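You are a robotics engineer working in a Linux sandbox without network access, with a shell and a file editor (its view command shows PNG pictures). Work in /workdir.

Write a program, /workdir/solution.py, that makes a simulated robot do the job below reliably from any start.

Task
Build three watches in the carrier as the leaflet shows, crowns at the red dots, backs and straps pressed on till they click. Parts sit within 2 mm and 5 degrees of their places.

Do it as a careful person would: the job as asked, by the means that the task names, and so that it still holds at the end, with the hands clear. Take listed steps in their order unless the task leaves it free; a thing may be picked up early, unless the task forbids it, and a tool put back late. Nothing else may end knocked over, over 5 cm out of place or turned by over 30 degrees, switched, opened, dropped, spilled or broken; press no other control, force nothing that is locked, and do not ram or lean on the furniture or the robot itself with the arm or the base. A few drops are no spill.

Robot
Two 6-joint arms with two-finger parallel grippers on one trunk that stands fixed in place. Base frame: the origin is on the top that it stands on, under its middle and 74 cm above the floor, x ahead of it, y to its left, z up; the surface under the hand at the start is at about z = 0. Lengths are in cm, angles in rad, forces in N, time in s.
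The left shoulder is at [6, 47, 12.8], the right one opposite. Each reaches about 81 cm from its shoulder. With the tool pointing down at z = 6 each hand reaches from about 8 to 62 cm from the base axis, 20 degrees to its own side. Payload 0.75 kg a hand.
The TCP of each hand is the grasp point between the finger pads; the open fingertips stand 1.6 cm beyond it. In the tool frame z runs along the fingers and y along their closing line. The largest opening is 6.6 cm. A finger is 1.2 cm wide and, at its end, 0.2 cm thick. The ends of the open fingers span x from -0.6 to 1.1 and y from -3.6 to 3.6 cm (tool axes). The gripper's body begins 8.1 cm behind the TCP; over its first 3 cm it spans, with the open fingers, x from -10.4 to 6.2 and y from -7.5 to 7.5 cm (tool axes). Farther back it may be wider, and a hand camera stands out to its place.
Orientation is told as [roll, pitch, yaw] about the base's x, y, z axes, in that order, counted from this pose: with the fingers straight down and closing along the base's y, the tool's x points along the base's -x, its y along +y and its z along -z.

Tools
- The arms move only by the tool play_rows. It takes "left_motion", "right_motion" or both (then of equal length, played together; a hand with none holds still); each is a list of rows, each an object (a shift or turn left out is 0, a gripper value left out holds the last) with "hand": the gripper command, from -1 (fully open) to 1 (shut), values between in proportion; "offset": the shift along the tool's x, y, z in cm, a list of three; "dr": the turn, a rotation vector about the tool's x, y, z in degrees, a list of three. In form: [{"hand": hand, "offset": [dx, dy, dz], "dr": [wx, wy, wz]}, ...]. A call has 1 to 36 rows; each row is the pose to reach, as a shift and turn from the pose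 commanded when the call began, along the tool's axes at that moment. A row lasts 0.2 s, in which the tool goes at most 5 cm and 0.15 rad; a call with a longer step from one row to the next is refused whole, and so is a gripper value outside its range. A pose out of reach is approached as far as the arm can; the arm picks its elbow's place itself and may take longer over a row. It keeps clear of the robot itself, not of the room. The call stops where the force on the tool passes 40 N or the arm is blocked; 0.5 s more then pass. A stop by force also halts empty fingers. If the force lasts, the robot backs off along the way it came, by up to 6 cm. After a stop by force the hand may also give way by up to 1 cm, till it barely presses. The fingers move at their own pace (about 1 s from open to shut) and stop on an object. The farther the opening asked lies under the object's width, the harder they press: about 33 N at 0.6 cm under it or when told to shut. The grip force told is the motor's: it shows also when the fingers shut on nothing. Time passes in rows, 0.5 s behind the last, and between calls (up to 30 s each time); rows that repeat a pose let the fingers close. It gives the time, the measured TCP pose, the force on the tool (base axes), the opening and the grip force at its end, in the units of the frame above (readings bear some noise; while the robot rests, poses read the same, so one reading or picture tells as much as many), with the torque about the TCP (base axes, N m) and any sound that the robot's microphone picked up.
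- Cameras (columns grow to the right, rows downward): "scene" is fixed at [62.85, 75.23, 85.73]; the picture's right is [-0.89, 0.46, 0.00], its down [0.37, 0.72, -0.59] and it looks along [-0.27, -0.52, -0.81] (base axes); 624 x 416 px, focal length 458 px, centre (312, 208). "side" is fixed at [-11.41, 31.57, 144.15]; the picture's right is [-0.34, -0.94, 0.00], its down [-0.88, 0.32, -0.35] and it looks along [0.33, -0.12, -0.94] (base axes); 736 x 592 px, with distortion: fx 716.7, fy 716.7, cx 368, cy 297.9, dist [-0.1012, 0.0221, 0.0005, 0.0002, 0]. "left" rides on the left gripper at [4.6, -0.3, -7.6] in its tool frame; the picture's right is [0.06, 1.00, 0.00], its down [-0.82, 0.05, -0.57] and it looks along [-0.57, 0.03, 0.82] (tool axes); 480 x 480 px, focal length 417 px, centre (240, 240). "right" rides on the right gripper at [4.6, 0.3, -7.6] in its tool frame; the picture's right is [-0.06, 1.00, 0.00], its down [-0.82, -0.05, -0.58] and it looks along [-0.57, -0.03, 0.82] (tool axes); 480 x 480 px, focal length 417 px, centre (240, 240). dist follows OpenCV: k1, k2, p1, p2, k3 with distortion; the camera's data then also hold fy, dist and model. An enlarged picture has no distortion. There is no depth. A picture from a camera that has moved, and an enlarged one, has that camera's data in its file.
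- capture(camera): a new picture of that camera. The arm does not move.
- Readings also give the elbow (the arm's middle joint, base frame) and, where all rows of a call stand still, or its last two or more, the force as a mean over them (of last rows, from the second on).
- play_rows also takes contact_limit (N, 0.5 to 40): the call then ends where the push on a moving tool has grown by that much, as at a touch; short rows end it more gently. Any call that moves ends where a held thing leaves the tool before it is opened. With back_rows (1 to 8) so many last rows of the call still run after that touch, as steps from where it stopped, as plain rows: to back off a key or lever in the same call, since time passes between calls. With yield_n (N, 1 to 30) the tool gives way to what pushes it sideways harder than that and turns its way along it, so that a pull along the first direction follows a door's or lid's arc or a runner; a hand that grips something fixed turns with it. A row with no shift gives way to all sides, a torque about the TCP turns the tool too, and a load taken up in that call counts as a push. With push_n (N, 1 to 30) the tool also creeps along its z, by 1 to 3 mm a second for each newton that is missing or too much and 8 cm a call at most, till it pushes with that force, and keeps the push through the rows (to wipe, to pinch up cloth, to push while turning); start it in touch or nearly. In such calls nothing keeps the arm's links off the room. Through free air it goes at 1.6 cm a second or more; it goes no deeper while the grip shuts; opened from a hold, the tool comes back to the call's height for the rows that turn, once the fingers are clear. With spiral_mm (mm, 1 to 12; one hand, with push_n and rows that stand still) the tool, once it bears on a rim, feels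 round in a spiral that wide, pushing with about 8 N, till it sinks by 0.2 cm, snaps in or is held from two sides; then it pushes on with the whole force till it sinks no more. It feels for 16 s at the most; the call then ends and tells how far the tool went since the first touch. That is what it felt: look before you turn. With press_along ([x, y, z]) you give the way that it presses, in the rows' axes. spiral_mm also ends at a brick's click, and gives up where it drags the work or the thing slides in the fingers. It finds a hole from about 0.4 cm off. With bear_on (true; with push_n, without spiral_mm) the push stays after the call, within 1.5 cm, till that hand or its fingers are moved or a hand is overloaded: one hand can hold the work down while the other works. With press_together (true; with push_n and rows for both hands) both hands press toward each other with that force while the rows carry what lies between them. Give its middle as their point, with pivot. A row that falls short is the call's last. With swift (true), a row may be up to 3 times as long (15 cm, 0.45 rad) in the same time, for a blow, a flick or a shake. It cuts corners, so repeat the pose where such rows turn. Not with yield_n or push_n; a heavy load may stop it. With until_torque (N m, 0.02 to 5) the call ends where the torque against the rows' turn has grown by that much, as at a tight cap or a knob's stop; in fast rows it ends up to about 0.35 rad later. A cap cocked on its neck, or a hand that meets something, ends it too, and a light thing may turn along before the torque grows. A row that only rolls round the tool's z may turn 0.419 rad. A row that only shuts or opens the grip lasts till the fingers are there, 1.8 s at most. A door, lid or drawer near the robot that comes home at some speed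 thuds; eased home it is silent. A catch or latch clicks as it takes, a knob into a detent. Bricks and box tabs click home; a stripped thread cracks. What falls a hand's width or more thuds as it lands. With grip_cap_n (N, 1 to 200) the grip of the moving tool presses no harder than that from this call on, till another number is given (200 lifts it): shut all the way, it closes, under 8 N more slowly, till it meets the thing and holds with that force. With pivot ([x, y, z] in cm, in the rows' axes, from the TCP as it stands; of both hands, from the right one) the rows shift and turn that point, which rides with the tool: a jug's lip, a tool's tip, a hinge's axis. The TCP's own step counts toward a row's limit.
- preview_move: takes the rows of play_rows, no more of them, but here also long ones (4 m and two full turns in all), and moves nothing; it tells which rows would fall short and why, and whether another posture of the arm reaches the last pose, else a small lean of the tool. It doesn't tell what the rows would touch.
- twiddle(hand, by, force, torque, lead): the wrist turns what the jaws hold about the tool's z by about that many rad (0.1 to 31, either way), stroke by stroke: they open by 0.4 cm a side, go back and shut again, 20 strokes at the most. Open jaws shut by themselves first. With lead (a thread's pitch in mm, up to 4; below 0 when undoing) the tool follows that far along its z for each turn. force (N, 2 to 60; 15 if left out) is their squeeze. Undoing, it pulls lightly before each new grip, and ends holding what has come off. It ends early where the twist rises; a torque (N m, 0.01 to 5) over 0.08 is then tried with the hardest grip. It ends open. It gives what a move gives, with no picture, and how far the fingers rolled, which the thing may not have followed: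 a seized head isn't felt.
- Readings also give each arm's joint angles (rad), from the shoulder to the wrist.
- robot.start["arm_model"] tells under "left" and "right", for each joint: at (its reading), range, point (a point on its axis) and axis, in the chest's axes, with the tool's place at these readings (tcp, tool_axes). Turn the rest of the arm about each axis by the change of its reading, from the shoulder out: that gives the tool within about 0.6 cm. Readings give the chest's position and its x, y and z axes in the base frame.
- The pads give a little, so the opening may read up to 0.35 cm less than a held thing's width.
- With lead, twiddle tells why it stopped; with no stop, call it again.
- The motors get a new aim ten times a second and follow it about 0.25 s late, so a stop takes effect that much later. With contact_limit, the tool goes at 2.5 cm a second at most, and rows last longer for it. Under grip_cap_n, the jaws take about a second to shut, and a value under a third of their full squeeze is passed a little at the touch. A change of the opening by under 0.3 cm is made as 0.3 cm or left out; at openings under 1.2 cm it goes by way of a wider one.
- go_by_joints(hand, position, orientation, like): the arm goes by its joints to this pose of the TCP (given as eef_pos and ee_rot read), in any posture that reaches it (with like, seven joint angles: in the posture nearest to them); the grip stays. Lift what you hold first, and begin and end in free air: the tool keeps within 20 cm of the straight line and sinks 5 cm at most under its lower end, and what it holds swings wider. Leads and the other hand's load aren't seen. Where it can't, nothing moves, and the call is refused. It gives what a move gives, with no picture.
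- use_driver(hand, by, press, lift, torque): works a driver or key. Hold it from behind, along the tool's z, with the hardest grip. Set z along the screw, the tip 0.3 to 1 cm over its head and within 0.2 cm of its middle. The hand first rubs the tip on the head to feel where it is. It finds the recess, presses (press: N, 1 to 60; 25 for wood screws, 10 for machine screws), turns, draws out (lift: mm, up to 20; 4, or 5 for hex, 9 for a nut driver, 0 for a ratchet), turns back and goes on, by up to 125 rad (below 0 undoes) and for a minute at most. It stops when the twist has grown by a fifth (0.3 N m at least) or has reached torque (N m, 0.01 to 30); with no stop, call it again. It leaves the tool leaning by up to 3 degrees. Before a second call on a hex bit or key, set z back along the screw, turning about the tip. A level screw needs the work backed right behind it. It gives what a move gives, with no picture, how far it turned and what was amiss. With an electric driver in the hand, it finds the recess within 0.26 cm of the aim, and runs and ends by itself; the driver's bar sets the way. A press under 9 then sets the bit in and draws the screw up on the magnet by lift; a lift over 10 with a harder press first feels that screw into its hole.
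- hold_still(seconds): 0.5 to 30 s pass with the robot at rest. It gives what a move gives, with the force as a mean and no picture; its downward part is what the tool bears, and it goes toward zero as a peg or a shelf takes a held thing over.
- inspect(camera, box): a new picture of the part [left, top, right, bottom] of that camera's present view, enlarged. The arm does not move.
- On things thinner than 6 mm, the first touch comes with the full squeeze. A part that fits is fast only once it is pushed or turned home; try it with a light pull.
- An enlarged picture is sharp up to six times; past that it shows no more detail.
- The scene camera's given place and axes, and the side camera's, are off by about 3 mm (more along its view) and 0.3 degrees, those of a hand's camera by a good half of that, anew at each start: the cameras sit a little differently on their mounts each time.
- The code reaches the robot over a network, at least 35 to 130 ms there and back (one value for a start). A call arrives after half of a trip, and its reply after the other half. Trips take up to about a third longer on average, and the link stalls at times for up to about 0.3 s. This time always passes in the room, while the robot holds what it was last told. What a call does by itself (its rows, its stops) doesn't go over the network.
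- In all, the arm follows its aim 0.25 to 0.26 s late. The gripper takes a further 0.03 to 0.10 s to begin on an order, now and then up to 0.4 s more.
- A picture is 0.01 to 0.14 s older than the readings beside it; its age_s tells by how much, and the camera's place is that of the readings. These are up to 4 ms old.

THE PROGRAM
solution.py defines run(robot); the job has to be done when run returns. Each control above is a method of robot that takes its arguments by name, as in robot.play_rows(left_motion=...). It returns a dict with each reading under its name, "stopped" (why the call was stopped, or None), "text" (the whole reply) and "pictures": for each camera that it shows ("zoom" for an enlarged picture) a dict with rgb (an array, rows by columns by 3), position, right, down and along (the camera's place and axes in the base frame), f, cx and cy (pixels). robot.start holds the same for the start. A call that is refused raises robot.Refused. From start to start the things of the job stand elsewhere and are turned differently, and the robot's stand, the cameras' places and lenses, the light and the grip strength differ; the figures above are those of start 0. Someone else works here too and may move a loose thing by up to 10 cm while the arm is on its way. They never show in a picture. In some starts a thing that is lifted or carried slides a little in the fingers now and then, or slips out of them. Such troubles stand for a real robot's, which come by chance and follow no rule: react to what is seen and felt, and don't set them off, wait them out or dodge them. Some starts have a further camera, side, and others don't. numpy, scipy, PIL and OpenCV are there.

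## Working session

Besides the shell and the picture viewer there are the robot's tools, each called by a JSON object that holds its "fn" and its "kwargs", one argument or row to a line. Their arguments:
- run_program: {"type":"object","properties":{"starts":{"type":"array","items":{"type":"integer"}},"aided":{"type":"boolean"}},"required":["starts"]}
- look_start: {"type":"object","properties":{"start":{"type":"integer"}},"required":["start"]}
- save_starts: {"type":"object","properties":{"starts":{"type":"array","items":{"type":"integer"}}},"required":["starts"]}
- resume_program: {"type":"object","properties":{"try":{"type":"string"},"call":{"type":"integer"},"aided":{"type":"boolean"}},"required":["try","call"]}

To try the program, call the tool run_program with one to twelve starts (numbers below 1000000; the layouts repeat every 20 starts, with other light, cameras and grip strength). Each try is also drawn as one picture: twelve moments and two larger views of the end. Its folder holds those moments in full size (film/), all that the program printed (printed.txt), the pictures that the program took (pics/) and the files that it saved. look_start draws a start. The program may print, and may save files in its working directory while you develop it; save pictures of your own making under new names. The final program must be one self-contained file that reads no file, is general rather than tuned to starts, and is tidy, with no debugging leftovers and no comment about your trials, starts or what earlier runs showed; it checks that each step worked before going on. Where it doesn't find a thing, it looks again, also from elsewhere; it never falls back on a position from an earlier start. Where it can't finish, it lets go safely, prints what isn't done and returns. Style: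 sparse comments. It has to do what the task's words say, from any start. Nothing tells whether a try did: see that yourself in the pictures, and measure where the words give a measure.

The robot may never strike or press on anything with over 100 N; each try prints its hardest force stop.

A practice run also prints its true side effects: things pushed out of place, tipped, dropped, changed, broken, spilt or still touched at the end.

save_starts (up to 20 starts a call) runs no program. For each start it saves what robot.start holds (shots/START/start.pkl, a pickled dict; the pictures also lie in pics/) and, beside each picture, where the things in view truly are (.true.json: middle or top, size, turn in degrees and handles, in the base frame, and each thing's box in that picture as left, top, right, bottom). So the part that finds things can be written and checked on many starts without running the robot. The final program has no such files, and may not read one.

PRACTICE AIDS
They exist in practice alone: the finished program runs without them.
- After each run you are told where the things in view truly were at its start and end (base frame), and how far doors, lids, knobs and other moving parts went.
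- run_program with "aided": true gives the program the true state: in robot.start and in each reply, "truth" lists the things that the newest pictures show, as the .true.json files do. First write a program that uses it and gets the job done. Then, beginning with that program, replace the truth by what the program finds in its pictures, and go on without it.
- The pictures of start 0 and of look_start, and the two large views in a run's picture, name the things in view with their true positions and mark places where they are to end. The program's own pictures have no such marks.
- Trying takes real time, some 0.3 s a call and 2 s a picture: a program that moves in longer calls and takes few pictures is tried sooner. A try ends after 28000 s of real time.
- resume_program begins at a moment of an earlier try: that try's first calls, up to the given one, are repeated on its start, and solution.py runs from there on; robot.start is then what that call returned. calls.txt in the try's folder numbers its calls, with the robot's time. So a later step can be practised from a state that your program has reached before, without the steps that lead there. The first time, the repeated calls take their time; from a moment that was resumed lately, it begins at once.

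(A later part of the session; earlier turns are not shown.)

```bash
cd /workdir && cat src/g_job.py
```

```text
# ---------------------------------------------------------------- the job

class Hold:
    """A way to grip a part: the fingertips' place and turn on it, and its width there.
    With a final hold the part can be seated or, if it lies upside down, turned over."""

    def __init__(self, point, yaw, width, cost=0.0, final=True, lean=0):
        self.hand, self.width, self.cost, self.final = leaning(upright(*point, np.radians(yaw)), lean), width, cost, final
        self.leans = (0, 6) if lean else (0, 6, -6, 12, -12, 18, -18)
        self.place = point, yaw % 180


def across(places, z, width, cost, final=False):
    return [Hold((0, y, z), yaw, width, cost + 0.1 * (yaw < 0), final) for y in places for yaw in (90, -90)]


def along(z, width, cost, final=False):
    return [Hold((0, 0, z), yaw, width, cost + 0.1 * (yaw == 0), final) for yaw in (180, 0)]


def strap_holds(*places):
    return [Hold((0, y, 0.25), yaw, 2.2, 0.7 * k + 2 * (yaw < 0), k < 2) for k, y in enumerate(places) for yaw in (90, -90)]


def under_holds(first, second, z, width, *places):
    return ([Hold((0, y, z + 0.17), yaw, width, lean=-28) for y, yaw in ((first, 90), (second, -90))]
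            + across({first, second, *places}, z, width, 0.0))


class Kind:
    """How a kind of part is handled. entry and release are heights over the seat; play is the leeway sideways."""

    def __init__(self, side, ground, z, base, seat, room, squeeze, entry, release, play, top, holds, under):
        self.side, self.ground, self.z = side, ground, z
        self.base, self.seat = base, pose(seat)
        self.room, self.squeeze, self.top, self.holds = room, squeeze, top, (holds, under)
        self.entry, self.release, self.play = entry, release, play


KINDS = {
    'case': Kind('left', 'mat', 0.0, None, (0, 0, 0.035), 1.0, 10, 0.36, (-0.1, 0.15), 0.15, (0, 0, 0.3),
                 [Hold((0, 0, 0.58), yaw, 4.6, yaw / 1800) for yaw in (0, 180)]
                 + across((-0.95, 0.95), 0.58, 3.9, 1.5, True) + across((-2.8, 2.8), 0.45, 2.98, 3.0),
                 under_holds(1.3, -1.3, 0.25, 3.9) + across((-2.8, 2.8), 0.45, 2.98, 1.5)),
    'board': Kind('left', 'tray', 1.3, 'case', (0, 0, 0.325), 0.45, 8, 0.75, (0.45, 0.78), 0.15, (0, -0.2, 0.12),
                  across((-0.35,), 0.12, 2.6, 0.0, True) + across((0.35, -1.05), 0.12, 2.6, 1.5, True) + along(0.12, 3.65, 2.0),
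                  under_holds(0, 0, 0.1, 3.18, -0.8, 0.7) + along(0.1, 3.86, 0.5)),
    'cell': Kind('left', 'tray', 1.3, 'board', (0, -0.35, 0.12), 0.9, 6, 0.3, (-0.1, 0.1), 0.07, (0, 0, 0.35),
                 across((0,), 0.18, 2.1, 0.0, True) + along(0.18, 2.5, 1.0) + across((-0.8, 0.8), 0.18, 2.1, 2.0),
                 under_holds(0.6, -0.6, 0.13, 2.1) + along(0.13, 2.5, 0.5)),
    'back': Kind('right', 'tray', 1.3, 'case', (0, 0, 0.78), 0.9, 8, 0.3, (0.0, 0.3), 0.12, (0, 0, 0.6),
                 along(0.12, 4.5, 0.0, True) + across((0,), 0.12, 3.8, 0.2, True) + across((-1.1, 1.1), 0.12, 3.8, 2.0),
                 under_holds(0, 0, 0.08, 3.8, -1.1, 1.1) + along(0.08, 4.5, 0.5)),
    'buckle': Kind('right', 'tray', 1.0, 'case', (0, -2.35, 0.325), 1.0, 10, 0.63, (0.08, 0.46), 0.15, (0, -0.35, 0.6),
                   strap_holds(-3.1, -4.3, -1.8, -5.6, -0.5), under_holds(-5.6, -2.5, 0.2, 2.2, -4, -0.5)),
    'holed': Kind('right', 'tray', 1.0, 'case', (0, 2.35, 0.325), 1.0, 10, 0.63, (0.08, 0.46), 0.15, (0, 0.35, 0.6),
                  strap_holds(1.8, 5.0, 3.4, 7.0, 0.5, 9.5), under_holds(3, 8.9, 0.1, 2.2, 6, 0.5)),
}
STRAPS = ('buckle', 'holed')
PRESSED = ('back', *STRAPS)
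ENLARGED = {'cell': ((0, 0, 0.4), 3.2)}
SPARE = {'case': (-8.6, 8.6), 'board': (-9.6, -6.5, 8.6), 'cell': (-10, -6.5, 8.6), 'back': (-9.4, -6.5, 8.6),
         'buckle': (-3.3, 14.5), 'holed': (-12.0, 2.8)}
VIEWS = {'left': [(34, 12, 0), (22, 28, 0), (30, 36, 0), (34, 48, 0), (46, 36, 0), (14, 12, -90), (22, 32, -150), (18, 24, 0),
                  (30, 48, 60), (42, 24, 0), (30, 8, 0), (14, 8, -90), (18, 24, 60)],
         'right': [(27, -24, 0), (28, -44, 0), (22, -33, 30), (36, -34, 0), (36, -50, 0), (24, -14, 0), (34, -16, 0),
                   (20, -48, 60), (20, -24, 60), (28, -60, -30), (29, -3, 0)]}
BODY = np.array([[x, k * y, -z] for k in (-1, 0, 1) for x, y, z in (
    (-10.6, 3, 10), (-10.6, 3, 16), (-6.5, 5, 10), (-2.5, 7.5, 10), (2.5, 7.5, 10), (6.5, 2.5, 10))])
LYING = [0.2, 0.2, 0.005, 0.002, 0.002, 0.05]
ALOFT = 5.5
PRESSES, ATTEMPTS, ROUNDS = 3, 16, 3


def fingertips(openings):
    """Points that the ends of the fingers take up at these openings, with a small margin."""
    return np.array([[x * (1 + 0.6 * up), k * (opening / 2 + thick * (0.22 + 0.4 * up)), 0.02 - up] for opening in openings
                     for k in (-1, 1) for x in (-0.6, -0.2, 0.2, 0.6) for thick in (0, 1) for up in (0, 0.25, 0.6, 1.2)])


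class Part:
    def __init__(self, name, lane, tint):
        self.name, self.kind, self.lane = name, KINDS[name], lane
        self.tint = tint if tints_of(name)[0] else None
        self.label = '%s of the %s watch' % (name + ' strap' * (name in STRAPS), tint)
        self.at = self.base = self.watch = self.inside = None
        self.trail, self.tried = [], []
        self.done = self.clicked = self.missed = self.closed = self.absent = False
        self.taken, self.touches, self.proud, self.losses = 0, 0, np.inf, 0
        self.lay(False)

    def looks(self, under):
        return ('watch' if self.closed else self.name) + ' under' * under

    def lay(self, under):
        """Note whether it lies upside down."""
        self.under, self.form = under, self.looks(under)
        self.shape, self.middle = shape_of(self.form, self.tint), bounds(self.form).mean(0)
        self.holds = self.kind.holds[under]

    @property
    def seat(self):
        if self.base is None:
            return pose((self.lane, 0, 0)) @ self.kind.seat
        return (self.base.seat if self.base.at is None else self.base.at) @ self.kind.seat

    def on_plate(self, x=0.0, y=0.0):
        droop = {'buckle': 0.018, 'holed': -0.018}.get(self.form, 0)
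        rise = {'board': 0.1, 'back': -0.1}.get(self.form, -3 * abs(droop))
        return pose((x, y, PLATE + rise), turn([droop, 0, 0]))

    def lose(self, *places):
        filled = self.form == 'case' and self.watch[1].done
        self.at, self.trail = self.seat if filled else None, [np.array(xy[:2]) for xy in places]
        self.done, self.losses = False, self.losses + 1

    def fault(self):
        """How far it is from its seat: sideways, in height, in tilt and in yaw."""
        off = inv(self.seat) @ self.at
        return norm(off[:2, 3]), off[2, 3], np.pi if self.under else tilt_of(off), abs(yaw_of(off))

    def seated(self):
        """Whether it lies in its seat, or on it if it has yet to be pressed."""
        side, height, tilt, yaw = self.fault()
        # A strap keeps the skew with which it clicks home.
        if self.name in STRAPS and abs(apply(inv(self.seat) @ self.at, self.middle)[0]) > 0.11 + 0.015 * self.taken:
            return False
        if self.name in PRESSED:
            return side < 0.22 and height < (0.24 if self.name == 'back' else 0.4) and tilt < 0.12 and yaw < 0.07
        return side < 0.17 and height < 0.13 and tilt < 0.06 and yaw < 0.07

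    def lies_level(self):
        """Whether its height is known, because it lies on the plate or on the floor of its seat."""
        return (self.seated() and self.name not in PRESSED) or (tilt_of(self.at) < 0.09 and self.at[2, 3] < PLATE + 0.3)

    def home(self):
        if self.name in PRESSED:
            return self.clicked
        if self.name == 'cell':
            # A cell fits tightly and may stand too little proud to show, so the fingertips feel its height.
            return self.caught() and self.proud < 0.05 * self.touches
        return self.seated()

    def fix(self):
        """From now on it goes along with its case."""
        case = self.watch[0]
        if self.clicked:
            self.at, case.closed = self.seat, True
            case.lay(False)
        self.done, self.touches, self.inside = True, 0, inv(case.at) @ self.at

    def caught(self):
        """Whether it hangs on the rim of its seat."""
        side, height, tilt, yaw = self.fault()
        return side < (0.3 if self.base else 0.6) and height < self.kind.entry + 0.1 and tilt < 0.3 and yaw < 0.15


class Job:
    def __init__(self, robot):
        self.sounds = Counter()
        self.arms = {side: Arm(robot, side, self.sounds) for side in ('left', 'right')}
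        self.parts, self.shots, self.gone, self.losses, self.vain = [], [], [], [], []
        self.carrier = self.shape = None
        self.popped = 0
        self.fresh = {side: list(views) for side, views in VIEWS.items()}

    def other(self, arm):
        return self.arms['right' if arm.side == 'left' else 'left']

    # ------------------------------------------------------------ moving about

    def hazard(self, arm, hand):
        """How far the gripper's body would come into the room of the leaflet, the pole or the arm's own foot."""
        x, y, z = apply(hand, BODY).T
        depth = [6 - np.hypot(x, y), 11 - norm(np.c_[x, y] - arm.chain.shoulder[:2], axis=1)]
        if self.carrier is not None:
            depth.append(np.minimum(x - self.carrier[0, 3] - 21.5 - 0.55 * z, 36 - np.abs(y)) / 3)
        return 2 * max(0, np.max(depth))

    def strain(self, arm, hand, rise=3.0):
        """How awkward a hand pose is for an arm."""
        q = arm.joints_for(hand) if arm.span(hand) < 67 else None
        if q is None or (rise and arm.joints_for(lifted(hand, rise)) is None):
            return np.inf
        return (5 * max(0, 1.25 - q[2]) ** 2 + 12 * max(0, 0.9 - q[2]) + 4 * max(0, abs(q[5]) - 2.7)
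                + self.hazard(arm, hand))

    def park(self, arm):
        if not arm.parked:
            self.go(arm, upright(26, 42 * arm.sign, 20), alone=False)
            arm.parked = True

    def clearance(self, arm, goal):
        """The least height over a place at which what the hand holds passes over the trays and the watches."""
        corners = np.vstack([apply(hand @ arm.grasp, arm.held.shape.corners()) - hand[:3, 3] for hand in (arm.hand, goal)])
        margin = 0.8 + 0.06 * norm(corners, axis=1).max() + max(0.2, -corners[:, 2].min())
        carrier = arm.carrier(goal)
        tall = carrier[2, 3] + (1.5 if any(p.name == 'back' and p.at is not None for p in self.parts) else 1.1)

        def floor(xy):
            outside = np.abs(apply(inv(carrier), corners + [*xy, 0])[:, :2]) - [10.5, 12]
            return margin + np.interp(norm(np.maximum(outside, 0), axis=1).min(), [2, 5], [tall, 1.9])

        return floor

    def go(self, arm, goal, opening=None, height=ALOFT, alone=True):
        if alone:
            self.park(self.other(arm))
        floor = self.clearance(arm, goal) if arm.held else lambda xy: height
        if self.carrier is not None and (norm(apart(arm.hand, goal)[:3]) > 12 or norm(apart(arm.hand, goal)[3:]) > 0.6):
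            # Beside the leaflet the hand comes and goes without turning.
            for T in (arm.hand, goal):
                if T[0, 3] > self.carrier[0, 3] + 18:
                    xy = self.carrier[0, 3] + 11, T[1, 3] + 3 * arm.sign
                    via = pose((*xy, max(T[2, 3], floor(xy))), T[:3, :3])
                    if arm.joints_for(via) is not None:
                        arm.travel(via, floor, opening)
        arm.travel(goal, floor, opening)

    def view(self, arm, x, y, heading, height, sides=(0,)):
        """The best hand pose from which, shifted to these sides, to look at a place, or None."""
        options = []
        for swing in np.radians([0, 30, -30, 60, -60, 90, -90, 135, -135, 180]):
            for lean in (0, 12, -12):
                hand = leaning(upright(0, 0, height, heading + swing), lean)
                eye, ray = (hand @ inv(arm.mount))[:3, 3], hand[:3, :3] @ [-0.45, 0, 1]
                hand[:2, 3] = (x, y) - (eye + ray * (1.2 - eye[2]) / ray[2])[:2]
                strain = max(self.strain(arm, hand @ pose((0, side, 0)), 0) for side in sides)
                options.append((strain + 0.8 * abs(swing) + lean / 30, hand))
            if min(cost for cost, _ in options) < 0.8 * abs(swing) + 0.3:
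                break
        cost, hand = min(options, key=lambda option: option[0])
        return hand if cost < 8 else None

    def shoot(self, arm, x, y, heading, height=23.0):
        hand = self.view(arm, x, y, heading, height)
        if hand is None:
            return None
        self.go(arm, hand, OPEN)
        pic = arm.look()
        pic.found, pic.arm = {}, arm
        self.shots.append(pic)
        return pic

    # ------------------------------------------------------------ the carrier

    def find_carrier(self):
        plain = shape_of('carrier', ('other',) * 3)
        labels = [[], [], []]
        for arm in (self.arms['right'], self.arms['left']):
            places = [(30, 3 * arm.sign), (30, 14 * arm.sign), (22, 5 * arm.sign), (38, 5 * arm.sign), (30, -6 * arm.sign)]
            if self.carrier is not None:
                places.insert(0, apply(self.carrier, (-4 * arm.sign, 0, 0))[:2])
            for x, y in places:
                pic = self.shoot(arm, x, y, 0.0, 19.0)
                nests = detect(pic, 'nest', 'plate', 1.4, -np.pi / 2) if pic else []
                fits = [fit(pic, plain, inv(pic.eye) @ T @ pose((-lane, 0, 0)), [1, 1, 1, 0.06, 0.06, 0.06], pic.blocked,
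                            reach=16) for _, T, _ in nests[:2] for lane in LANES]
                best = best_of(fits)
                if best.share > 0.7:
                    self.carrier = arm.learn(pic, best.M)
                    arm.note_carrier(self.carrier)
                    for seen, lane in zip(labels, LANES):
                        like = Likeness(pic, [(shape_of('nest', 'pink'), best.M @ pose((lane, 0, 0)))] + pic.blocked)
                        if like.shown > 0.5 and 'pink' in like.colours:
                            seen.append((like.rosy['pink'], like.colours['pink'].sum() / like.colours['gold'].sum()))
                    if arm.side == 'right' or all(labels):
                        break
        if not (all(labels) and all(arm.carriers for arm in self.arms.values())):
            raise Trouble('the carrier was not found')
        rosy, light = np.array([np.max(seen, 0) for seen in labels]).T
        pink = rosy.argmax()
        black = min((k for k in range(3) if k != pink), key=lambda k: light[k])
        self.prepare(tuple('pink' if k == pink else 'black' if k == black else 'white' for k in range(3)))

    def prepare(self, tints):
        self.tints, self.shape = tints, shape_of('carrier', tints)
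        watches = [[Part(name, lane, tint) for name in KINDS] for lane, tint in zip(LANES, tints)]
        for watch in watches:
            for part in watch:
                part.watch, part.base = watch, next((p for p in watch if p.name == part.kind.base), None)
< truncated lines 284-720 >
...ers[:, 1].min(), PLATE + z - corners[:, 2].min())) @ hand

        known = arm.levels, arm.carriers
        self.go(arm, goal(arm.carrier(self.carrier @ hand), -9, 3.0))
        self.sight(arm, True)
        carrier, (arm.levels, arm.carriers) = arm.carrier(), known
        self.go(arm, goal(carrier, 1.2, 1.0))
        arm.settle(goal(carrier, 1.2, -0.7), 0.3, 0.1)
        x, _, z = (inv(carrier) @ arm.hand)[:3, 3]
        length = z - PLATE + 1
        for y, z in ((0.6 * length, z), (length + 1.2, PLATE + 1.0)):
            arm.step(carrier @ pose((x, FAR_EDGE - y, z), hand[:3, :3]), False)
        arm.fingers(arm.opening + 1)
        arm.held = None
        part.lay(False)
        part.lose(apply(carrier, (x, FAR_EDGE - 1.2 - np.ptp(bounds(part.form)[:, 1]) / 2, 0)))
        arm.step(arm.hand @ pose((0, 0, -2.5)), False)

    def put(self, arm, spot):
        """Set the held part into its seat, or onto a spare place of the carrier."""
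        part, kind = arm.held, arm.held.kind
        first, width = arm.grasp, arm.opening
        # A strap comes down well off the case, which would tip if the strap touched its rim, and then slides in.
        gap = 0.3 * np.sign(part.middle[1]) * (part.name in STRAPS and spot is None)

        def goal(height, off=gap):
            at = part.seat @ pose((0, off, 0)) if spot is None else spot
            return self.on_carrier(arm, lifted(at, height) @ inv(arm.grasp))

        def observe(rough=False):
            self.sight(arm, rough, rough or spot is None)
            slid = step_of(arm.grasp @ inv(first))
            if spot is None and (abs(slid[0]) > 0.6 or abs(slid[4]) > 0.2):
                raise Trouble('the %s has slid in the fingers' % part.label)

        self.go(arm, goal(2.0))
        observe(True)
        for attempt in range(4):
            if spot is None:
                entry, (low, high), across, play = kind.entry, kind.release, 0.08, kind.play
                if part.name == 'cell':
                    # The fingertips come to rest on the board's frame.
                    low, high = np.add(kind.release, max(0.1, 0.33 - inv(arm.grasp)[2, 3]))
            else:
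                entry, (low, high), across, play = 0.8, (-0.2, 0.3), 0.25, 0.35
            aim = (low + high) / 2
            self.servo(arm, observe, lambda: goal(entry + 0.25), across, -0.2, 0.25)
            if gap:
                arm.step(goal(aim), False)
            low, high = low - aim, high + 0.05 * attempt - aim
            if self.servo(arm, observe, lambda: goal(aim, 0), play, low, high, 3, False, 0.04 * attempt) or self.sounds['snap']:
                break
        else:
            raise Trouble('the %s did not go down into its place' % part.label)
        at = inv(arm.carrier()) @ arm.hand @ arm.grasp
        inside = spot is None and part.name in ('board', 'cell')
        arm.fingers(width + (0.32 if inside else 0.8))
        if inside and part.name == 'board':
            # The open fingers would lift the case; they close again over the board, which has dropped into it.
            arm.fingers(width - 0.4)
            if arm.opening > width - 0.15:
                arm.fingers(0)
                raise Trouble('the %s did not drop into the case' % part.label)
        elif inside and arm.squeeze > 3:
            arm.fingers(arm.opening + 0.3)
        at[2, 3] = (part.seat if spot is None else spot)[2, 3] + 0.12 * (spot is None and part.name in PRESSED)
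        part.at, arm.held = at, None
        arm.step(lifted(arm.hand, 1.5), False)
        self.inspect(arm, part, 4.0 if part.name == 'holed' else 1.0)

    def inspect(self, arm, part, back=1.0, rough=False):
        """Look at a part that was let go, from that far back; if it does not show, from elsewhere."""
        here, at = arm.hand, part.at
        for shift, rise in ((-back, 2.0), (1.5 if back > 0 else -2.5, 4.5)):
            hand = flat(*here[:2, 3], here[2, 3] + rise, heading_of(here)) @ pose((shift, 0, 0))
            hand[:3, :3] = here[:3, :3]
            self.go(arm, hand if arm.joints_for(hand) is not None else here, OPEN, 0)
            pic = self.sight(arm, rough)
            if part.base:
                self.shift_watch(arm, pic, part.watch[0])
            if ((not rough and self.measure(arm, pic, part, [0.2, 0.2, 0.2, 0.05, 0.05, 0.05]))
                    or self.measure(arm, pic, part, [0.5, 0.5, 0.4, 0.2, 0.2, 0.2], 40)):
                break
        else:
            part.lose(apply(self.on_carrier(arm, at), part.middle))
            raise Trouble('the %s is not where it was let go' % part.label)
        self.level_off(arm, pic, part)

    def handiest(self, hands):
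        """The arm and the pose, out of hand poses on the carrier with their costs, that are the least trouble."""
        options = [(cost + self.strain(arm, self.on_carrier(arm, hand)) + arm.parked
                    + 0.2 * abs(wrap(heading_of(self.carrier @ hand) - heading_of(arm.hand))), arm, hand)
                   for arm in self.arms.values() for hand, cost in hands]
        return min(options, key=lambda option: option[0])[1:]

    def look_along(self, part):
        """Look at a strap and its watch from the side, where a gap between them shows."""
        arm, hand = self.handiest([
            (leaning(flat(part.lane, 5 * np.sign(part.middle[1]), 0, yaw) @ upright(-back, 0, 7 - back / 4), lean), back / 3)
            for yaw in (0, np.pi) for back, lean in ((0, 0), (2, 0), (3.5, 12), (6, 12), (7, 24))])
        self.go(arm, self.on_carrier(arm, hand), OPEN)
        pic = self.sight(arm, True)
        self.shift_watch(arm, pic, part.watch[0])
        at = part.at = part.seat
        if part.clicked and not self.popped:
            return
        doubt = [0.3, 0.3, 0.08, 0.03, 0.02, 0.05]
        shown = self.measure(arm, pic, part, doubt, 0, 0.8) or self.measure(arm, pic, part, doubt, 15)
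        if part.clicked and not (shown and part.fault()[0] < 0.35):
            part.done = part.clicked = False
            self.popped -= 1
        if not shown:
            part.lose(apply(self.on_carrier(arm, at), part.middle))

    def touch(self, part, spot, opening, point, forces, **manner):
        """Bring the fingertips down to spot on the carrier and press at a point of it; gives the arm."""
        turns = (0, np.pi) if opening else np.pi / 2 * np.array([1, -1, 2, 0])
        arm, hand = self.handiest([(spot @ leaning(upright(0, 0, 0, yaw), lean) @ pose((-0.45 * np.sign(lean), 0, 0)),
                                    (lean / 9) ** 2) for yaw in turns for lean in (0, 6, -6, 12, -12)])

        def goal(height):
            return lifted(self.on_carrier(arm, hand), height)

        self.go(arm, goal(2.5), opening, 4.5)
        self.sight(arm, True)
        if not self.servo(arm, lambda: self.sight(arm), lambda: goal(0.6), 0.1, -0.2, 0.25, spare=0.1):
            raise Trouble('the hand did not come to rest over the %s' % part.label)
        part.touches += 1
        arm.step(goal(0.1), False)
        arm.press(apply(inv(hand) @ spot, point), forces, **manner)
        self.free(arm)
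        if part.name == 'cell':
            self.sight(arm)
            part.proud = (inv(arm.carrier() @ part.seat) @ arm.hand @ inv(hand) @ spot)[2, 3] - part.kind.top[2]
        arm.step(goal(1.5), False)
        part.at = flat(*part.at[:2, 3], part.seat[2, 3], yaw_of(part.at))
        return arm

    def nudge(self, part):
        """Rub a part, with all that lies in it, down off the rim of its seat."""
        forces = (4, 9 + 4 * part.touches) if part.name == 'cell' else (4,)
        top = part if part.base else [p for p in part.watch[:4] if p is part or p.at is not None and p.caught()][-1]
        spot = flat(*apply(top.at, top.kind.top), yaw_of(top.seat))
        drag = self.carrier[:3, :3] @ (part.seat - part.at)[:3, 3] * [1, 1, 0] * (part.fault()[0] > 0.2)
        self.inspect(self.touch(part, spot, 0, (0, 0, 0), forces, sway=3.0, drag=drag), part)

    def press(self, part):
        """Press a back home with the shut fingers, or a strap with one finger while the other holds the watch down."""
        forces = (4, 8, 12, 16, 20, 23, 26, 29, 32, 35)
        if part.name == 'back':
            self.inspect(self.touch(part, part.seat @ pose(part.kind.top), 0, (0, 0, 0), forces), part)
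        else:
            end, roll = np.sign(part.middle[1]), 0.064 + 0.015 * min(part.touches, 2)
            spot = part.seat @ pose((0, -1.9 * end, 0.6 + 2.3 * roll), turn([-roll * end, 0, 0]))
            self.touch(part, spot, 4.57, (0, 1.73 * end, 0), forces, pinch=True)
            self.tally(part)
            self.look_along(part)

    def tally(self, part):
        """Book what was heard: the first click is that of the part, and any further one makes up for a pop."""
        clicks, pops = self.sounds.pop('snap', 0), self.sounds.pop('pop', 0)
        if clicks and part.name in PRESSED and not part.clicked:
            part.clicked, clicks = True, clicks - 1
        self.popped = max(0, self.popped + pops - clicks)

    def refasten(self, watch):
        """Press the straps of a watch in turn until the one that has popped off clicks again or shows."""
        for part in 2 * watch[:3:-1]:
            if self.popped and part.clicked:
                self.attempt(self.press, part)
                self.tally(part)
        self.popped = 0

    def free(self, arm):
        """Get the hand back into free air after a stop."""
        if arm.sent is None:
            for _ in range(4):
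                if arm.hand[2, 3] > 4.5:
                    break
                arm.send([np.r_[arm.hand[2, :3] * k, 0, 0, 0] for k in (0.7, 1.4, 2.1, 2.1)])
            arm.anchor()

    def recover(self, blind=False):
        """Lift the hands clear after a fault, and lay down what one still holds."""
        for arm in self.arms.values():
            part, place = arm.held, arm.hand[:2, 3]
            if part:
                for _ in range(4):
                    before = arm.opening
                    arm.fingers(0)
                    if arm.opening > before - 0.03:
                        break
                if arm.opening < 0.1:
                    arm.held, start = None, part.trail[0]
                    part.lose(place + unit(start - place) * min(4, norm(start - place)), (start + place) / 2, start)
            self.free(arm)
            if arm.hand[2, 3] < 4:
                arm.step(lifted(arm.hand, 1.5), False)
            if arm.held:
                spot = min(self.spare_places(part), key=lambda T: self.strain(arm, self.on_carrier(arm, T) @ inv(arm.grasp))
                           + 0.01 * norm(self.on_carrier(arm, T)[:2, 3] - place))
                if not blind and abs(arm.opening - arm.width) < 0.3:
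                    return self.put(arm, spot)
                goal = self.on_carrier(arm, spot) @ inv(arm.grasp)
                goal = goal if self.strain(arm, goal) < 8 else upright(*place, 3.2, heading_of(arm.hand))
                self.go(arm, lifted(goal, 1.5))
                arm.settle(lifted(goal, 0.5), 0.5, 0.25)
                arm.fingers(arm.opening + 1)
                arm.held = None
                part.lose(arm.hand[:, 3])
                arm.step(lifted(arm.hand, 1.5), False)

    def move(self, part, T, aside):
        """Take a part, from T or else from its place on the carrier, to its seat or a step toward it.
        What is laid aside will be looked at anew, and so will what was under it."""
        def where(arm):
            return self.on_carrier(arm, part.at) if T is None else T

        plan = self.plan(part, where, aside)
        if plan is None:
            part.lose(apply(where(self.arms['left']), part.middle))
            raise Trouble('the %s is out of reach' % part.label)
        arm, hold, grip, spot = plan
        self.pick(arm, part, hold, grip, where(arm))
        if part.under and spot is None:
            return self.turn_over(arm)
        self.put(arm, spot)
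        if aside:
            part.lose(apply(where(arm), part.middle))
            if part.name == 'back':
                part.watch[2].done, part.watch[2].proud = False, np.inf

    def advance(self, part):
        """Take the next step toward getting a part home."""
        T = self.find(part) if part.at is None and not part.clicked else None
        if T is None and part.home():
            part.fix()
        elif T is None and part.seated() and part.name in PRESSED and part.touches < PRESSES:
            if part.touches == 1:
                self.nudge(part.watch[0])
            self.press(part)
        elif T is None and part.caught() and part.name not in STRAPS and part.touches < PRESSES:
            self.nudge(part)
        else:
            # A case cannot be set back under a loose strap.
            for p in part.watch[4:] if part.name == 'case' else ():
                if p.at is not None and not p.clicked and norm(apart(p.at, part.seat @ p.kind.seat)[:2]) < 2:
                    return self.move(p, None, True)
            self.move(part, T, part.name in PRESSED and part.touches >= PRESSES)

    def attempt(self, step, *args):
        """Take a step, and after any trouble get the hands free; says whether the step worked."""
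        actions = [lambda: step(*args), self.recover] + [lambda: self.recover(True)] * 2
        for action in actions:
            try:
                action()
                return action is actions[0]
            except Exception as trouble:
                print(trouble)
        return False

    def install(self, last):
        """Work on a part, and first on any part before it that has come undone."""
        parts = last.watch[:last.watch.index(last) + 1]
        for _ in range(ATTEMPTS):
            part = next((p for p in parts if not p.done), None)
            if part is None or part.missed:
                return
            self.attempt(self.advance, part)
            self.tally(part)
            self.refasten(part.watch)

    def build(self):
        for _ in range(ROUNDS):
            if not (self.parts or self.attempt(self.find_carrier)):
                continue
            for part in self.parts:
                part.missed = False
                if not part.done and all(p.done for p in part.watch[:part.watch.index(part)]):
                    self.install(part)
            for part in self.parts[::-1]:
                if part.name in STRAPS and part.done:
                    self.attempt(self.look_along, part)
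                    self.tally(part)
                    self.refasten(part.watch)
            if all(p.done for p in self.parts):
                return

    def finish(self):
        self.attempt(self.recover)
        for arm in 2 * list(self.arms.values()):
            self.attempt(self.park, arm)
        undone = [p.label for p in self.parts if not p.done] if self.parts else ['everything']
        print('not done: ' + ', '.join(undone) if undone else 'the three watches are built')
```

```bash
cd /workdir && sed -n 284,520p src/g_job.py
```

```text
        # Pink goes first, since in a glare it may pass for white.
        self.parts = list(chain(*zip(*sorted(watches, key=lambda watch: watch[0].tint != 'pink'))))

    def lying(self, but):
        """The shapes and poses of the parts on the carrier."""
        return [(p.shape, p.watch[0].at @ p.inside if p.done else p.at) for p in self.parts
                if p is not but and (p.watch[0] if p.done else p).at is not None]

    def scene(self, arm, pic, M, but=None):
        """All that a picture shows, with the carrier at M."""
        things = [(shape, M @ at) for shape, at in self.lying(but)]
        if arm.held not in (None, but):
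            things.append((arm.held.shape, arm.mount @ arm.grasp))
        return things + [(self.shape, M)] * (but is not self) + pic.blocked

    def carrier_in(self, arm, pic):
        """Fit the carrier in a picture that was taken after a long move."""
        M, fits = inv(pic.eye) @ arm.carrier(), []
        for x, y, slide in ((0, 0, 30), (0, 0, 60), (0.8, 0, 15), (-0.8, 0, 15), (0, 0.8, 15), (0, -0.8, 15)):
            start = M @ pose((x, y, 0))
            fits.append(fit(pic, self.shape, start, [1, 1, 1, 0.06, 0.06, 0.06], self.scene(arm, pic, start, self), 'mat',
                            slide, 16))
            if best_of(fits).share > 0.6:
                break
        return best_of(fits)

    def sight(self, arm, rough=False, needed=True):
        """Look at the carrier and at what the hand holds; gives the picture, with the carrier's pose in it."""
        pic = arm.look()
        pic.M = inv(pic.eye) @ arm.carrier()
        M = self.carrier_in(arm, pic).M if rough else pic.M
        if arm.held:
            self.check_grasp(arm, pic, self.scene(arm, pic, M, arm.held))
        f = fit(pic, self.shape, M, [1, 1, 1, 0.03, 0.03, 0.03], self.scene(arm, pic, M, self), slide=8, reach=5.5)
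        if f.share > 0.4 and f.count * f.share > 25:
            arm.note_carrier(arm.learn(pic, f.M))
            pic.M = f.M
        elif needed:
            raise Trouble('the carrier is not where it was')
        return pic

    def locate(self, arm, pic, part, M, doubt, others, ground, slide):
        """Fit a part that is expected at M in the picture, or within slide px of that."""
        reach = 5.5 if slide < 12 else 11
        if part.name in ENLARGED:
            middle, size = ENLARGED[part.name]
            at = apply(M, middle)
            zoom = arm.enlarge(pic, at, size + 2 * slide * at[2] / pic.f)
            pic, slide, reach = zoom, slide * zoom.f / pic.f, 1.5 * reach
        f = fit(pic, part.shape, M, doubt, others, ground, slide, reach)
        slip = miscount(pic, [(part.shape, f.M)] + others) if part.form == 'holed' else 0
        if slip:
            f = fit(pic, part.shape, f.M @ pose((0, slip, 0)), doubt, others, ground, 0, 5.5)
        return f

    def check_grasp(self, arm, pic, others):
        """Fit the held part, which can only slide and turn between the pads."""
        part = arm.held

        def attempt(pitch, loose, slide):
            grasp = pose(R=turn([0, pitch, 0])) @ arm.grasp
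            R, p = inv(grasp)[:3, :3], inv(grasp)[:3, 3]
            spread = np.block([[R, np.cross(p, R.T).T], [np.zeros((3, 3)), R]])
            spread *= [0.1 * loose, 0.03, 0.1 * loose, 0.008 * loose, 0.02 * loose, 0.008]
            return self.locate(arm, pic, part, arm.mount @ grasp, spread @ spread.T, others, 'plate', slide)

        if arm.opening < arm.width - 0.4:
            raise Trouble('the %s has slipped from the fingers' % part.label)
        best = attempt(0, 1, 0)
        if best.share < 0.75:
            rival = best_of(attempt(pitch, 5, 30) for pitch in (0, 0.12, -0.12, 0.3, -0.3, 0.55, -0.55))
            if rival.count * rival.share > 1.3 * best.count * best.share:
                best = rival
        if best.share < 0.4:
            raise Trouble('the %s is not in the fingers as it was' % part.label)
        arm.grasp = inv(arm.mount) @ best.M

    def measure(self, arm, pic, part, doubt, slide=8, least=0.5):
        """Fit a part that lies on the carrier; says whether it showed."""
        f = self.locate(arm, pic, part, pic.M @ part.at, doubt, self.scene(arm, pic, pic.M, part), 'plate', slide)
        part.absent = f.total > 40 and f.share < 0.3
        if f.share < least or f.count < 26:
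            return False
        part.at = inv(pic.M) @ f.M
        for p in part.watch[1:] if part.name == 'case' else ():
            p.at = part.at @ p.inside if p.done else p.at
        return True

    def level_off(self, arm, pic, part):
        """Measure a part better where its height is known."""
        if part.lies_level():
            rest = pose((0, 0, part.seat[2, 3])) if part.seated() else part.on_plate()
            eye = inv(pic.M)[:3, 3]
            ray = part.at[:3, 3] - eye
            part.at = flat(*(eye + ray * (rest[2, 3] - eye[2]) / ray[2])[:2], 0, yaw_of(part.at)) @ rest
            self.measure(arm, pic, part, LYING)

    def shift_watch(self, arm, pic, case):
        """A case has some play in its nest; it may be pushed up onto the rim, or be knocked out."""
        if case.at is None:
            return
        if not self.measure(arm, pic, case, [0.1, 0.1, 0.003, 0.001, 0.001, 0.02]):
            if self.measure(arm, pic, case, [0.4, 0.4, 0.15, 0.05, 0.05, 0.1], 25, 0.7):
                self.level_off(arm, pic, case)
            elif case.closed and case.absent:
                case.lose(self.on_carrier(arm, case.at)[:, 3])
        if case.done and (case.fault()[0] > 0.2 or case.fault()[1] > 0.13):
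            case.done, case.touches = False, 0

    # ------------------------------------------------------------ finding a part

    def unknown(self, pic, part, T):
        """Whether a pose is no picture on the leaflet, no part already known and none that was taken away since."""
        age = self.shots.index(pic) if pic in self.shots else len(self.shots)
        printed = part.name != 'case' and T[0, 3] > self.carrier[0, 3] + 21 and abs(T[1, 3]) < 40
        gone = any(name == part.name and when > age and norm(T[:2, 3] - xy) < 3 for name, xy, when in self.gone)
        known = any(p.name == part.name and p.at is not None and norm(apart(self.on_carrier(pic.arm, p.at), T)[:2]) < 1.2
                    for p in self.parts)
        return not (printed or gone or known)

    def sightings(self, pic, part):
        """Where a picture shows such a part as it was laid out."""
        if part.name not in pic.found:
            heading = None if part.name == 'case' else yaw_of(self.carrier)
            pic.found[part.name] = detect(pic, part.name, part.kind.ground, part.kind.z, heading)
        return [flat(*T[:3, 3], yaw_of(T)) for tint, T, _ in pic.found[part.name]
                if tint == part.tint and self.unknown(pic, part, T)]

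    def laid_out(self, part):
        """Where such a part was seen before, or is seen in new pictures."""
        side = part.kind.side
        for pic in self.shots[::-1]:
            if pic.arm.side == side:
                yield from self.sightings(pic, part)
        while self.fresh[side]:
            x, y, heading = self.fresh[side].pop(0)
            pic = self.shoot(self.arms[side], x, y, np.radians(heading))
            if pic:
                yield from self.sightings(pic, part)

    def confirm(self, part, guess):
        """The pose of a part that was laid out, seen from close by, or None."""
        plan = self.plan(part, lambda arm: guess)
        self.gone.append((part.name, guess[:2, 3], len(self.shots)))
        pic = plan and self.shoot(plan[0], *apply(guess, part.middle)[:2], heading_of(guess @ plan[2]),
                                  15.0 if part.name == 'holed' else 13.0)
        seen = [T for T in (self.sightings(pic, part) if pic else ()) if part.tint or norm(apart(T, guess)[:2]) < 4]
        return min(seen, key=lambda T: norm(apart(T, guess)[:2]), default=None)

    def register(self, arm, pic):
        """If the newest picture shows the carrier, all that lies on it is known there."""
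        f = self.carrier_in(arm, pic)
        pic.arm, pic.M, pic.known = arm, f.M, []
        if f.share > 0.6 and f.count > 100:
            arm.note_carrier(arm.learn(pic, f.M))
            pic.known = self.scene(arm, pic, f.M)
        return pic

    def stray(self, pic, part, T):
        """Whether a pose may be that of a dropped part, and not of one that still waits in its place."""
        waiting = [W for old in self.shots if part.taken and part.name in old.found for W in self.sightings(old, part)]
        return self.unknown(pic, part, T) and all(norm(apart(W, T)[:2]) > 1.5 for W in waiting)

    def dropped(self, pic, part, xy, reach):
        """Where the newest picture may show the part, lying anyhow within reach of xy, and whether upside down."""
        self.register(pic.arm, pic)
        found = [(merit - 0.25 * under, under, T) for under in (False, True)[:2 - (part.name in STRAPS)]
                 for merit, T in strays(pic, part.looks(under), part.tint, xy, reach)]
        return [(under, T) for merit, under, T in sorted(found, key=lambda s: -s[0]) if merit > 0.85 and self.stray(pic, part, T)]

    def search(self, part, places):
        """Look round places where a part was lost, from three sides."""
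        for k, heading in enumerate(np.radians([0, 70, -70]) + 0.5 * np.sin(2.4 * (part.losses - 1))):
            for xy in places:
                arm = min(self.arms.values(), key=lambda arm: norm(xy - arm.chain.shoulder[:2]))
                pic = self.shoot(arm, *xy, heading, 18.0 - 2 * k)
                if pic:
                    yield from self.dropped(pic, part, xy, 11)[:2]
                    seat = self.on_carrier(arm, part.seat)
                    if part.taken and norm(apply(seat, part.middle)[:2] - xy) < 8:
                        yield False, seat

    def sweep(self, part):
        """Look everywhere."""
        views = [(arm, x, y, np.radians(h)) for arm in self.arms.values() for x, y, h in VIEWS[arm.side]]
        for arm, x, y, heading in sorted(views, key=lambda view: view[0].side != part.kind.side):
            pic = self.shoot(arm, x, y, heading + 0.25, 20.0)
            if pic:
                yield from self.dropped(pic, part, (x, y), 13)[:1]

    def examine(self, arm, part, guess, heading):
        """Settle how a dropped part lies, from two pictures taken close by; gives its pose and the last picture."""
        middle = apply(guess, part.middle)[:2]
        hand = self.view(arm, *middle, heading, 8.0, (-2.5, 2.5))
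        if hand is None:
            return None, None
        pics = []
        for side in (-2.5, 2.5):
            self.go(arm, hand @ pose((0, side, 0)), OPEN)
            pics.append(self.register(arm, arm.look()))
        first, pic = pics
        first.eye = pic.eye @ (pic.M @ inv(first.M) if first.known and pic.known else inv(pic.told) @ first.told)
        options = [(1.15, part.under, None)]
        for under in (False, True)[:2 - (part.name in STRAPS)]:
            form = part.looks(under)
            starts = [T for p in pics for _, T in strays(p, form, part.tint, middle, 3)[:2]] + [guess] * (under == part.under)
            for start in starts + [T @ flat(yaw=np.pi) for T in starts if form == 'watch']:
                merit, T = fit_pair(pics, form, part.tint, start)
                if merit and self.stray(pic, part, T):
                    options.append((merit, under, T))
        _, under, T = max(options, key=lambda option: option[0])
        part.lay(under)
        return T, pic

    def check_side(self, arm, part, T):
        """Settle which side of a strap is up: on its underside, the block at its end stands proud of the band."""
        end = np.sign(part.middle[1])
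        out = (T[:3, 3] - arm.chain.shoulder)[:2]
        heading = yaw_of(T) + np.pi * (T[:2, 0] @ out < 0)
        pic = self.shoot(arm, *apply(T, (0, 1.5 * end, 0))[:2], heading, 6.0)
        if pic is None:
            return T
        M = fit(pic, part.shape, inv(pic.eye) @ T, [1, 1, 0.5, 0.02, 0.02, 0.04], pic.blocked, 'plate', 30, 11).M
        zoom = arm.enlarge(pic, apply(M, (0, 0.9 * end, 0.4)), 4.0)
        rise = pose((0, 0, 0.285 if part.name == 'holed' else 0.11))
        upper, under = (fit(zoom, shape_of(form, part.tint), start, [0.1, 0.1, 0.1, 0.01, 0.03, 0.02], pic.blocked, 'plate', 12, 11)
                        for form, start in ((part.name, M), (part.name + ' under', M @ rise)))
        part.lay(bool(under.share > upper.share + 0.03))
        return T @ rise if part.under else T

    def retrieve(self, part, guesses):
        """The pose of a dropped part at the first of the guesses that proves right, and the picture that shows it."""
        for under, guess in guesses:
            part.lay(under)
            middle = apply(guess, part.middle)[:2]
            if sum(norm(middle - xy) < 1.2 for xy in self.vain) < 2:
                plan = self.plan(part, lambda arm: guess)
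```

```bash
cd /workdir && sed -n 520,722p src/g_job.py
```

```text
                plan = self.plan(part, lambda arm: guess)
                T, pic = self.examine(plan[0], part, guess, heading_of(guess @ plan[2])) if plan else (None, None)
                if T is not None:
                    return T, pic
                self.vain.append(middle)
        return None, None

    def find(self, part):
        """The pose of a part, checked from close by; None if it lies on the carrier, where its place is noted."""
        self.vain = []
        T, pic = self.retrieve(part, self.search(part, part.trail))
        if T is None and part.taken:
            self.losses.append((part.name, part.tint, part.trail[0]))
        for guess in self.laid_out(part) if T is None and not part.taken else ():
            part.lay(False)
            part.trail, T = [], self.confirm(part, guess)
            if T is None:
                part.lose(apply(guess, part.middle))
                T, pic = self.retrieve(part, self.search(part, part.trail))
            if T is not None:
                break
        if T is None:
            places = [xy for *sort, xy in self.losses if sort == [part.name, part.tint]]
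            T, pic = self.retrieve(part, chain(self.search(part, places), self.sweep(part)))
        if T is None:
            part.missed = True
            raise Trouble('the %s was not found' % part.label)
        self.gone.append((part.name, T[:2, 3], len(self.shots)))
        if part.form == 'back' and abs(wrap(yaw_of(T) - yaw_of(self.carrier))) > np.pi / 2:
            T = T @ flat(yaw=np.pi)
        if pic is None:
            return T
        arm, carrier = pic.arm, pic.arm.carrier()
        part.trail = [apply(T, part.middle)[:2]]
        if part.name in STRAPS:
            T = self.check_side(arm, part, T)
        x, y, _ = apply(inv(carrier) @ T, part.middle)
        if not pic.known or abs(x) > 12.5 or abs(y - 1.2) > 13.6:
            return T
        part.at = inv(carrier) @ T
        if part.fault()[0] < 0.4 and not part.under:
            grip = self.plan(part, lambda arm: self.on_carrier(arm, part.at))
            arm, grip = (grip[0], grip[2]) if grip else (arm, part.holds[0].hand)
            self.go(arm, lifted(self.on_carrier(arm, part.at) @ grip, 2.0), OPEN)
            self.inspect(arm, part, rough=True)
        return None

    # ------------------------------------------------------------ planning

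    def on_carrier(self, arm, at):
        return arm.carrier(self.carrier @ at) @ at

    def spare_places(self, part):
        taken = [apply(p.at, p.middle) for p in self.parts if p.at is not None and not p.done and p is not part]
        spots = [part.on_plate(x, y) for x in (-4, 4) for y in SPARE[part.name]]
        return [T for T in spots if all(norm(apply(T, part.middle) - at) > 7 for at in taken)] or spots

    def room(self, part, hold, at):
        """How much wider than a part at that place the fingers can come down beside it; 0 if something is in their way."""
        things = [(self.shape, np.eye(4))] + self.lying(part)
        most = min(0.9 if part.under else part.kind.room, (1.0, 0.5, 0.32)[len(part.tried) % 3])
        bottom = apply(at, part.shape.corners())[:, 2].min()
        for room in (most, 0.5, 0.32):
            points = apply(lifted(at @ hold.hand, 0.06), fingertips((hold.width + 0.1, hold.width + room + 0.1)))
            points[:, 2] = np.maximum(points[:, 2], bottom + 0.15)
            if room <= most and not any(shape.holds(apply(inv(T), points)).any() for shape, T in things):
                return room
        return 0

    def best_grip(self, arm, holds, poses):
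        best = np.inf, None, None
        for hold, price in holds:
            for lean in hold.leans:
                grip, cost = leaning(hold.hand, lean), price + (lean / 19) ** 2
                for T in poses:
                    if cost < best[0]:
                        cost += self.strain(arm, T @ grip)
                if cost < best[0]:
                    best = cost, hold, grip
        return best

    def brink(self, arm):
        """The cost and the hand pose, over the carrier's far edge, with which an arm can turn a part over."""
        hands = [leaning(upright(x, FAR_EDGE + 1, PLATE + 2, np.pi / 2), 40) for x in (-4, 4)]
        return min(((self.strain(arm, self.on_carrier(arm, hand)), hand) for hand in hands), key=lambda pair: pair[0])

    def last_move(self, arm, part, holds, T):
        """The cost, hold and grip with which an arm takes a part from T to its seat, or turns it over."""
        poses = [T] if part.under else [T, self.on_carrier(arm, part.seat)]
        cost, hold, grip = self.best_grip(arm, [pair for pair in holds if pair[0].final], poses)
        return cost + (self.brink(arm)[0] if part.under else 0), hold, grip

    def plan(self, part, where, aside=False):
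        """The arm, hold and grip for a part that lies at where(arm), and the spare place, if it needs to go there first."""
        arm = self.arms[part.kind.side]
        T = where(arm)
        at = inv(arm.carrier(T)) @ T if part.at is None else part.at
        holds = [(hold, hold.cost + 2.5 * part.tried.count(hold.place) + 8 * (self.room(part, hold, at) == 0)
                  + 8 * abs((T @ hold.hand)[2, 1])) for hold in part.holds]
        holds.sort(key=lambda pair: pair[1])
        options = [(np.inf,) * 5]
        # A part that lies aslant is gripped roughly, so it is first laid flat.
        if tilt_of(T) < 0.15 and not aside:
            options += [(*self.last_move(arm, part, holds, where(arm)), arm, None) for arm in self.arms.values()]
        if min(option[0] for option in options) > 1.2:
            usual = [(hold, hold.cost) for hold in part.holds]
            holds = [pair for pair in holds if not (part.under and pair[0].final)]
            for spot in self.spare_places(part):
                more = min(self.last_move(arm, part, usual, self.on_carrier(arm, spot))[0] for arm in self.arms.values())
                more += 4 if part.at is not None and part.lies_level() else 1.2
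                for arm in self.arms.values() if more < min(option[0] for option in options) else ():
                    cost, hold, grip = self.best_grip(arm, holds, [where(arm), self.on_carrier(arm, spot)])
                    options.append((cost + more, hold, grip, arm, spot))
        cost, hold, grip, arm, spot = min(options, key=lambda option: option[0])
        return (arm, hold, grip, spot) if cost < 40 else None

    # ------------------------------------------------------------ handling

    def servo(self, arm, observe, goal, across, low, high, tries=4, learn=True, spare=0.0):
        """Move until a look shows the hand at goal(): within across sideways (at the last try spare more), and between
        low and high over it."""
        sink = 0
        for left in range(tries)[::-1]:
            arm.settle(lifted(goal(), -sink), across * 0.7, min(-low, high) * 0.7, 3 if learn else 1, learn)
            observe()
            point = arm.grasp if arm.held else np.eye(4)
            miss = apart(goal() @ point, arm.hand @ point)
            if (norm(miss[:2]) < across + spare * (left == 0) and low < miss[2] < high and abs(miss[5]) < 0.025
                    and norm(miss[3:5]) < 0.05):
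                return True
            if not learn and miss[2] > high:
                sink = min(0.25, sink + 0.7 * miss[2])
        return False

    def pick(self, arm, part, hold, grip, T):
        """Take a part that lies about at T."""
        kind, where = part.kind, [T]
        room = self.room(part, hold, inv(arm.carrier(T)) @ T if part.at is None else part.at) or 0.32
        strayed = bool(part.trail) if part.at is None else not part.lies_level()

        def fail(how):
            part.lose(apply(where[0], part.middle))
            raise Trouble(how % part.label)

        def observe(rough=False):
            if part.at is not None:
                pic = self.sight(arm, rough, False)
                doubt = [0.2, 0.2, 0.03, 0.01, 0.01, 0.05] if strayed else LYING
                if not self.measure(arm, pic, part, doubt, 15 if rough else 8):
                    fail('the %s is not where it was put')
                where[0] = arm.carrier() @ part.at
                return
            pic = arm.look()
            tilt = 0.04 if rough else 0.015
            f = max((self.locate(arm, pic, part, inv(pic.eye) @ where[0], [1, 1, 1, tilt, tilt, 0.1], pic.blocked, ground,
                                 35 if rough else 10) for ground in (('mat', 'tray') if strayed else (kind.ground,))),
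                    key=lambda f: f.share)
            if f.share < 0.5:
                fail('the %s is not where it was seen')
            where[0] = pic.eye @ f.M if strayed else arm.learn(pic, f.M)

        def goal(height):
            return where[0] @ lifted(grip, height)

        part.trail = [apply(T, part.middle)[:2]]
        clear = bounds(part.form)[1, 2] - grip[2, 3] + 0.35 + 0.5 * abs(hold.hand[2, 0])
        sink = min(0.4, 0.12 * (1 + len(part.tried))) if strayed else 0.08 * (part.form == 'board')
        part.tried.append(hold.place)
        self.go(arm, goal(3.0), min(OPEN, hold.width + 2.5))
        observe(True)
        arm.fingers(hold.width + room)
        close = min(0.15, room / 4)
        if not self.servo(arm, observe, lambda: goal(clear), close, -0.25, 0.4, spare=0.05):
            raise Trouble('the hand did not come to rest over the %s' % part.label)
        if part.form == 'board' and hold.final:
            # The ledge that the fingertips land on is narrow, so they first centre the board by its frame.
            self.servo(arm, observe, lambda: goal(0.16), close + 0.12, -0.3, 0.1, 2, False)
            arm.fingers(hold.width + room - 0.32)
        self.servo(arm, observe, lambda: goal(-sink), close + 0.12, -0.15, 0.1 + 0.08 * (sink > 0), 3, False)
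        grasp = inv(arm.hand) @ where[0]
        if inv(grasp)[2, 3] - grip[2, 3] > 0.25:
            fail('the fingers did not get down round the %s')
        arm.fingers(0, grip_cap_n=kind.squeeze)
        if abs(arm.opening - hold.width + 0.05) > 0.25:
            arm.fingers(max(hold.width, arm.opening) + room)
            fail('the fingers missed the %s')
        square = np.zeros(6)
        square[1] = -(grasp @ grip)[1, 3]
        square[[3, 5]] = -turn_of(grasp @ grip)[[0, 2]]
        arm.held, arm.grasp, arm.width = part, step_pose(square) @ grasp, arm.opening
        part.at, part.tried, part.touches, part.proud, part.clicked = None, [], 0, np.inf, False
        part.taken += 1
        arm.step(lifted(arm.hand, 1.5), False)

    def turn_over(self, arm):
        """Draw the hanging end of the held part over the carrier's far edge, which swings it right side up."""
        part, hand = arm.held, self.brink(arm)[1]

        def goal(carrier, y, z):
            corners = apply(hand @ arm.grasp, part.shape.corners())
            return carrier @ pose((0, FAR_EDGE + y - corners[:, 1].min(), PLATE + z - corners[:, 2].min())) @ hand

        known = arm.levels, arm.carriers
```

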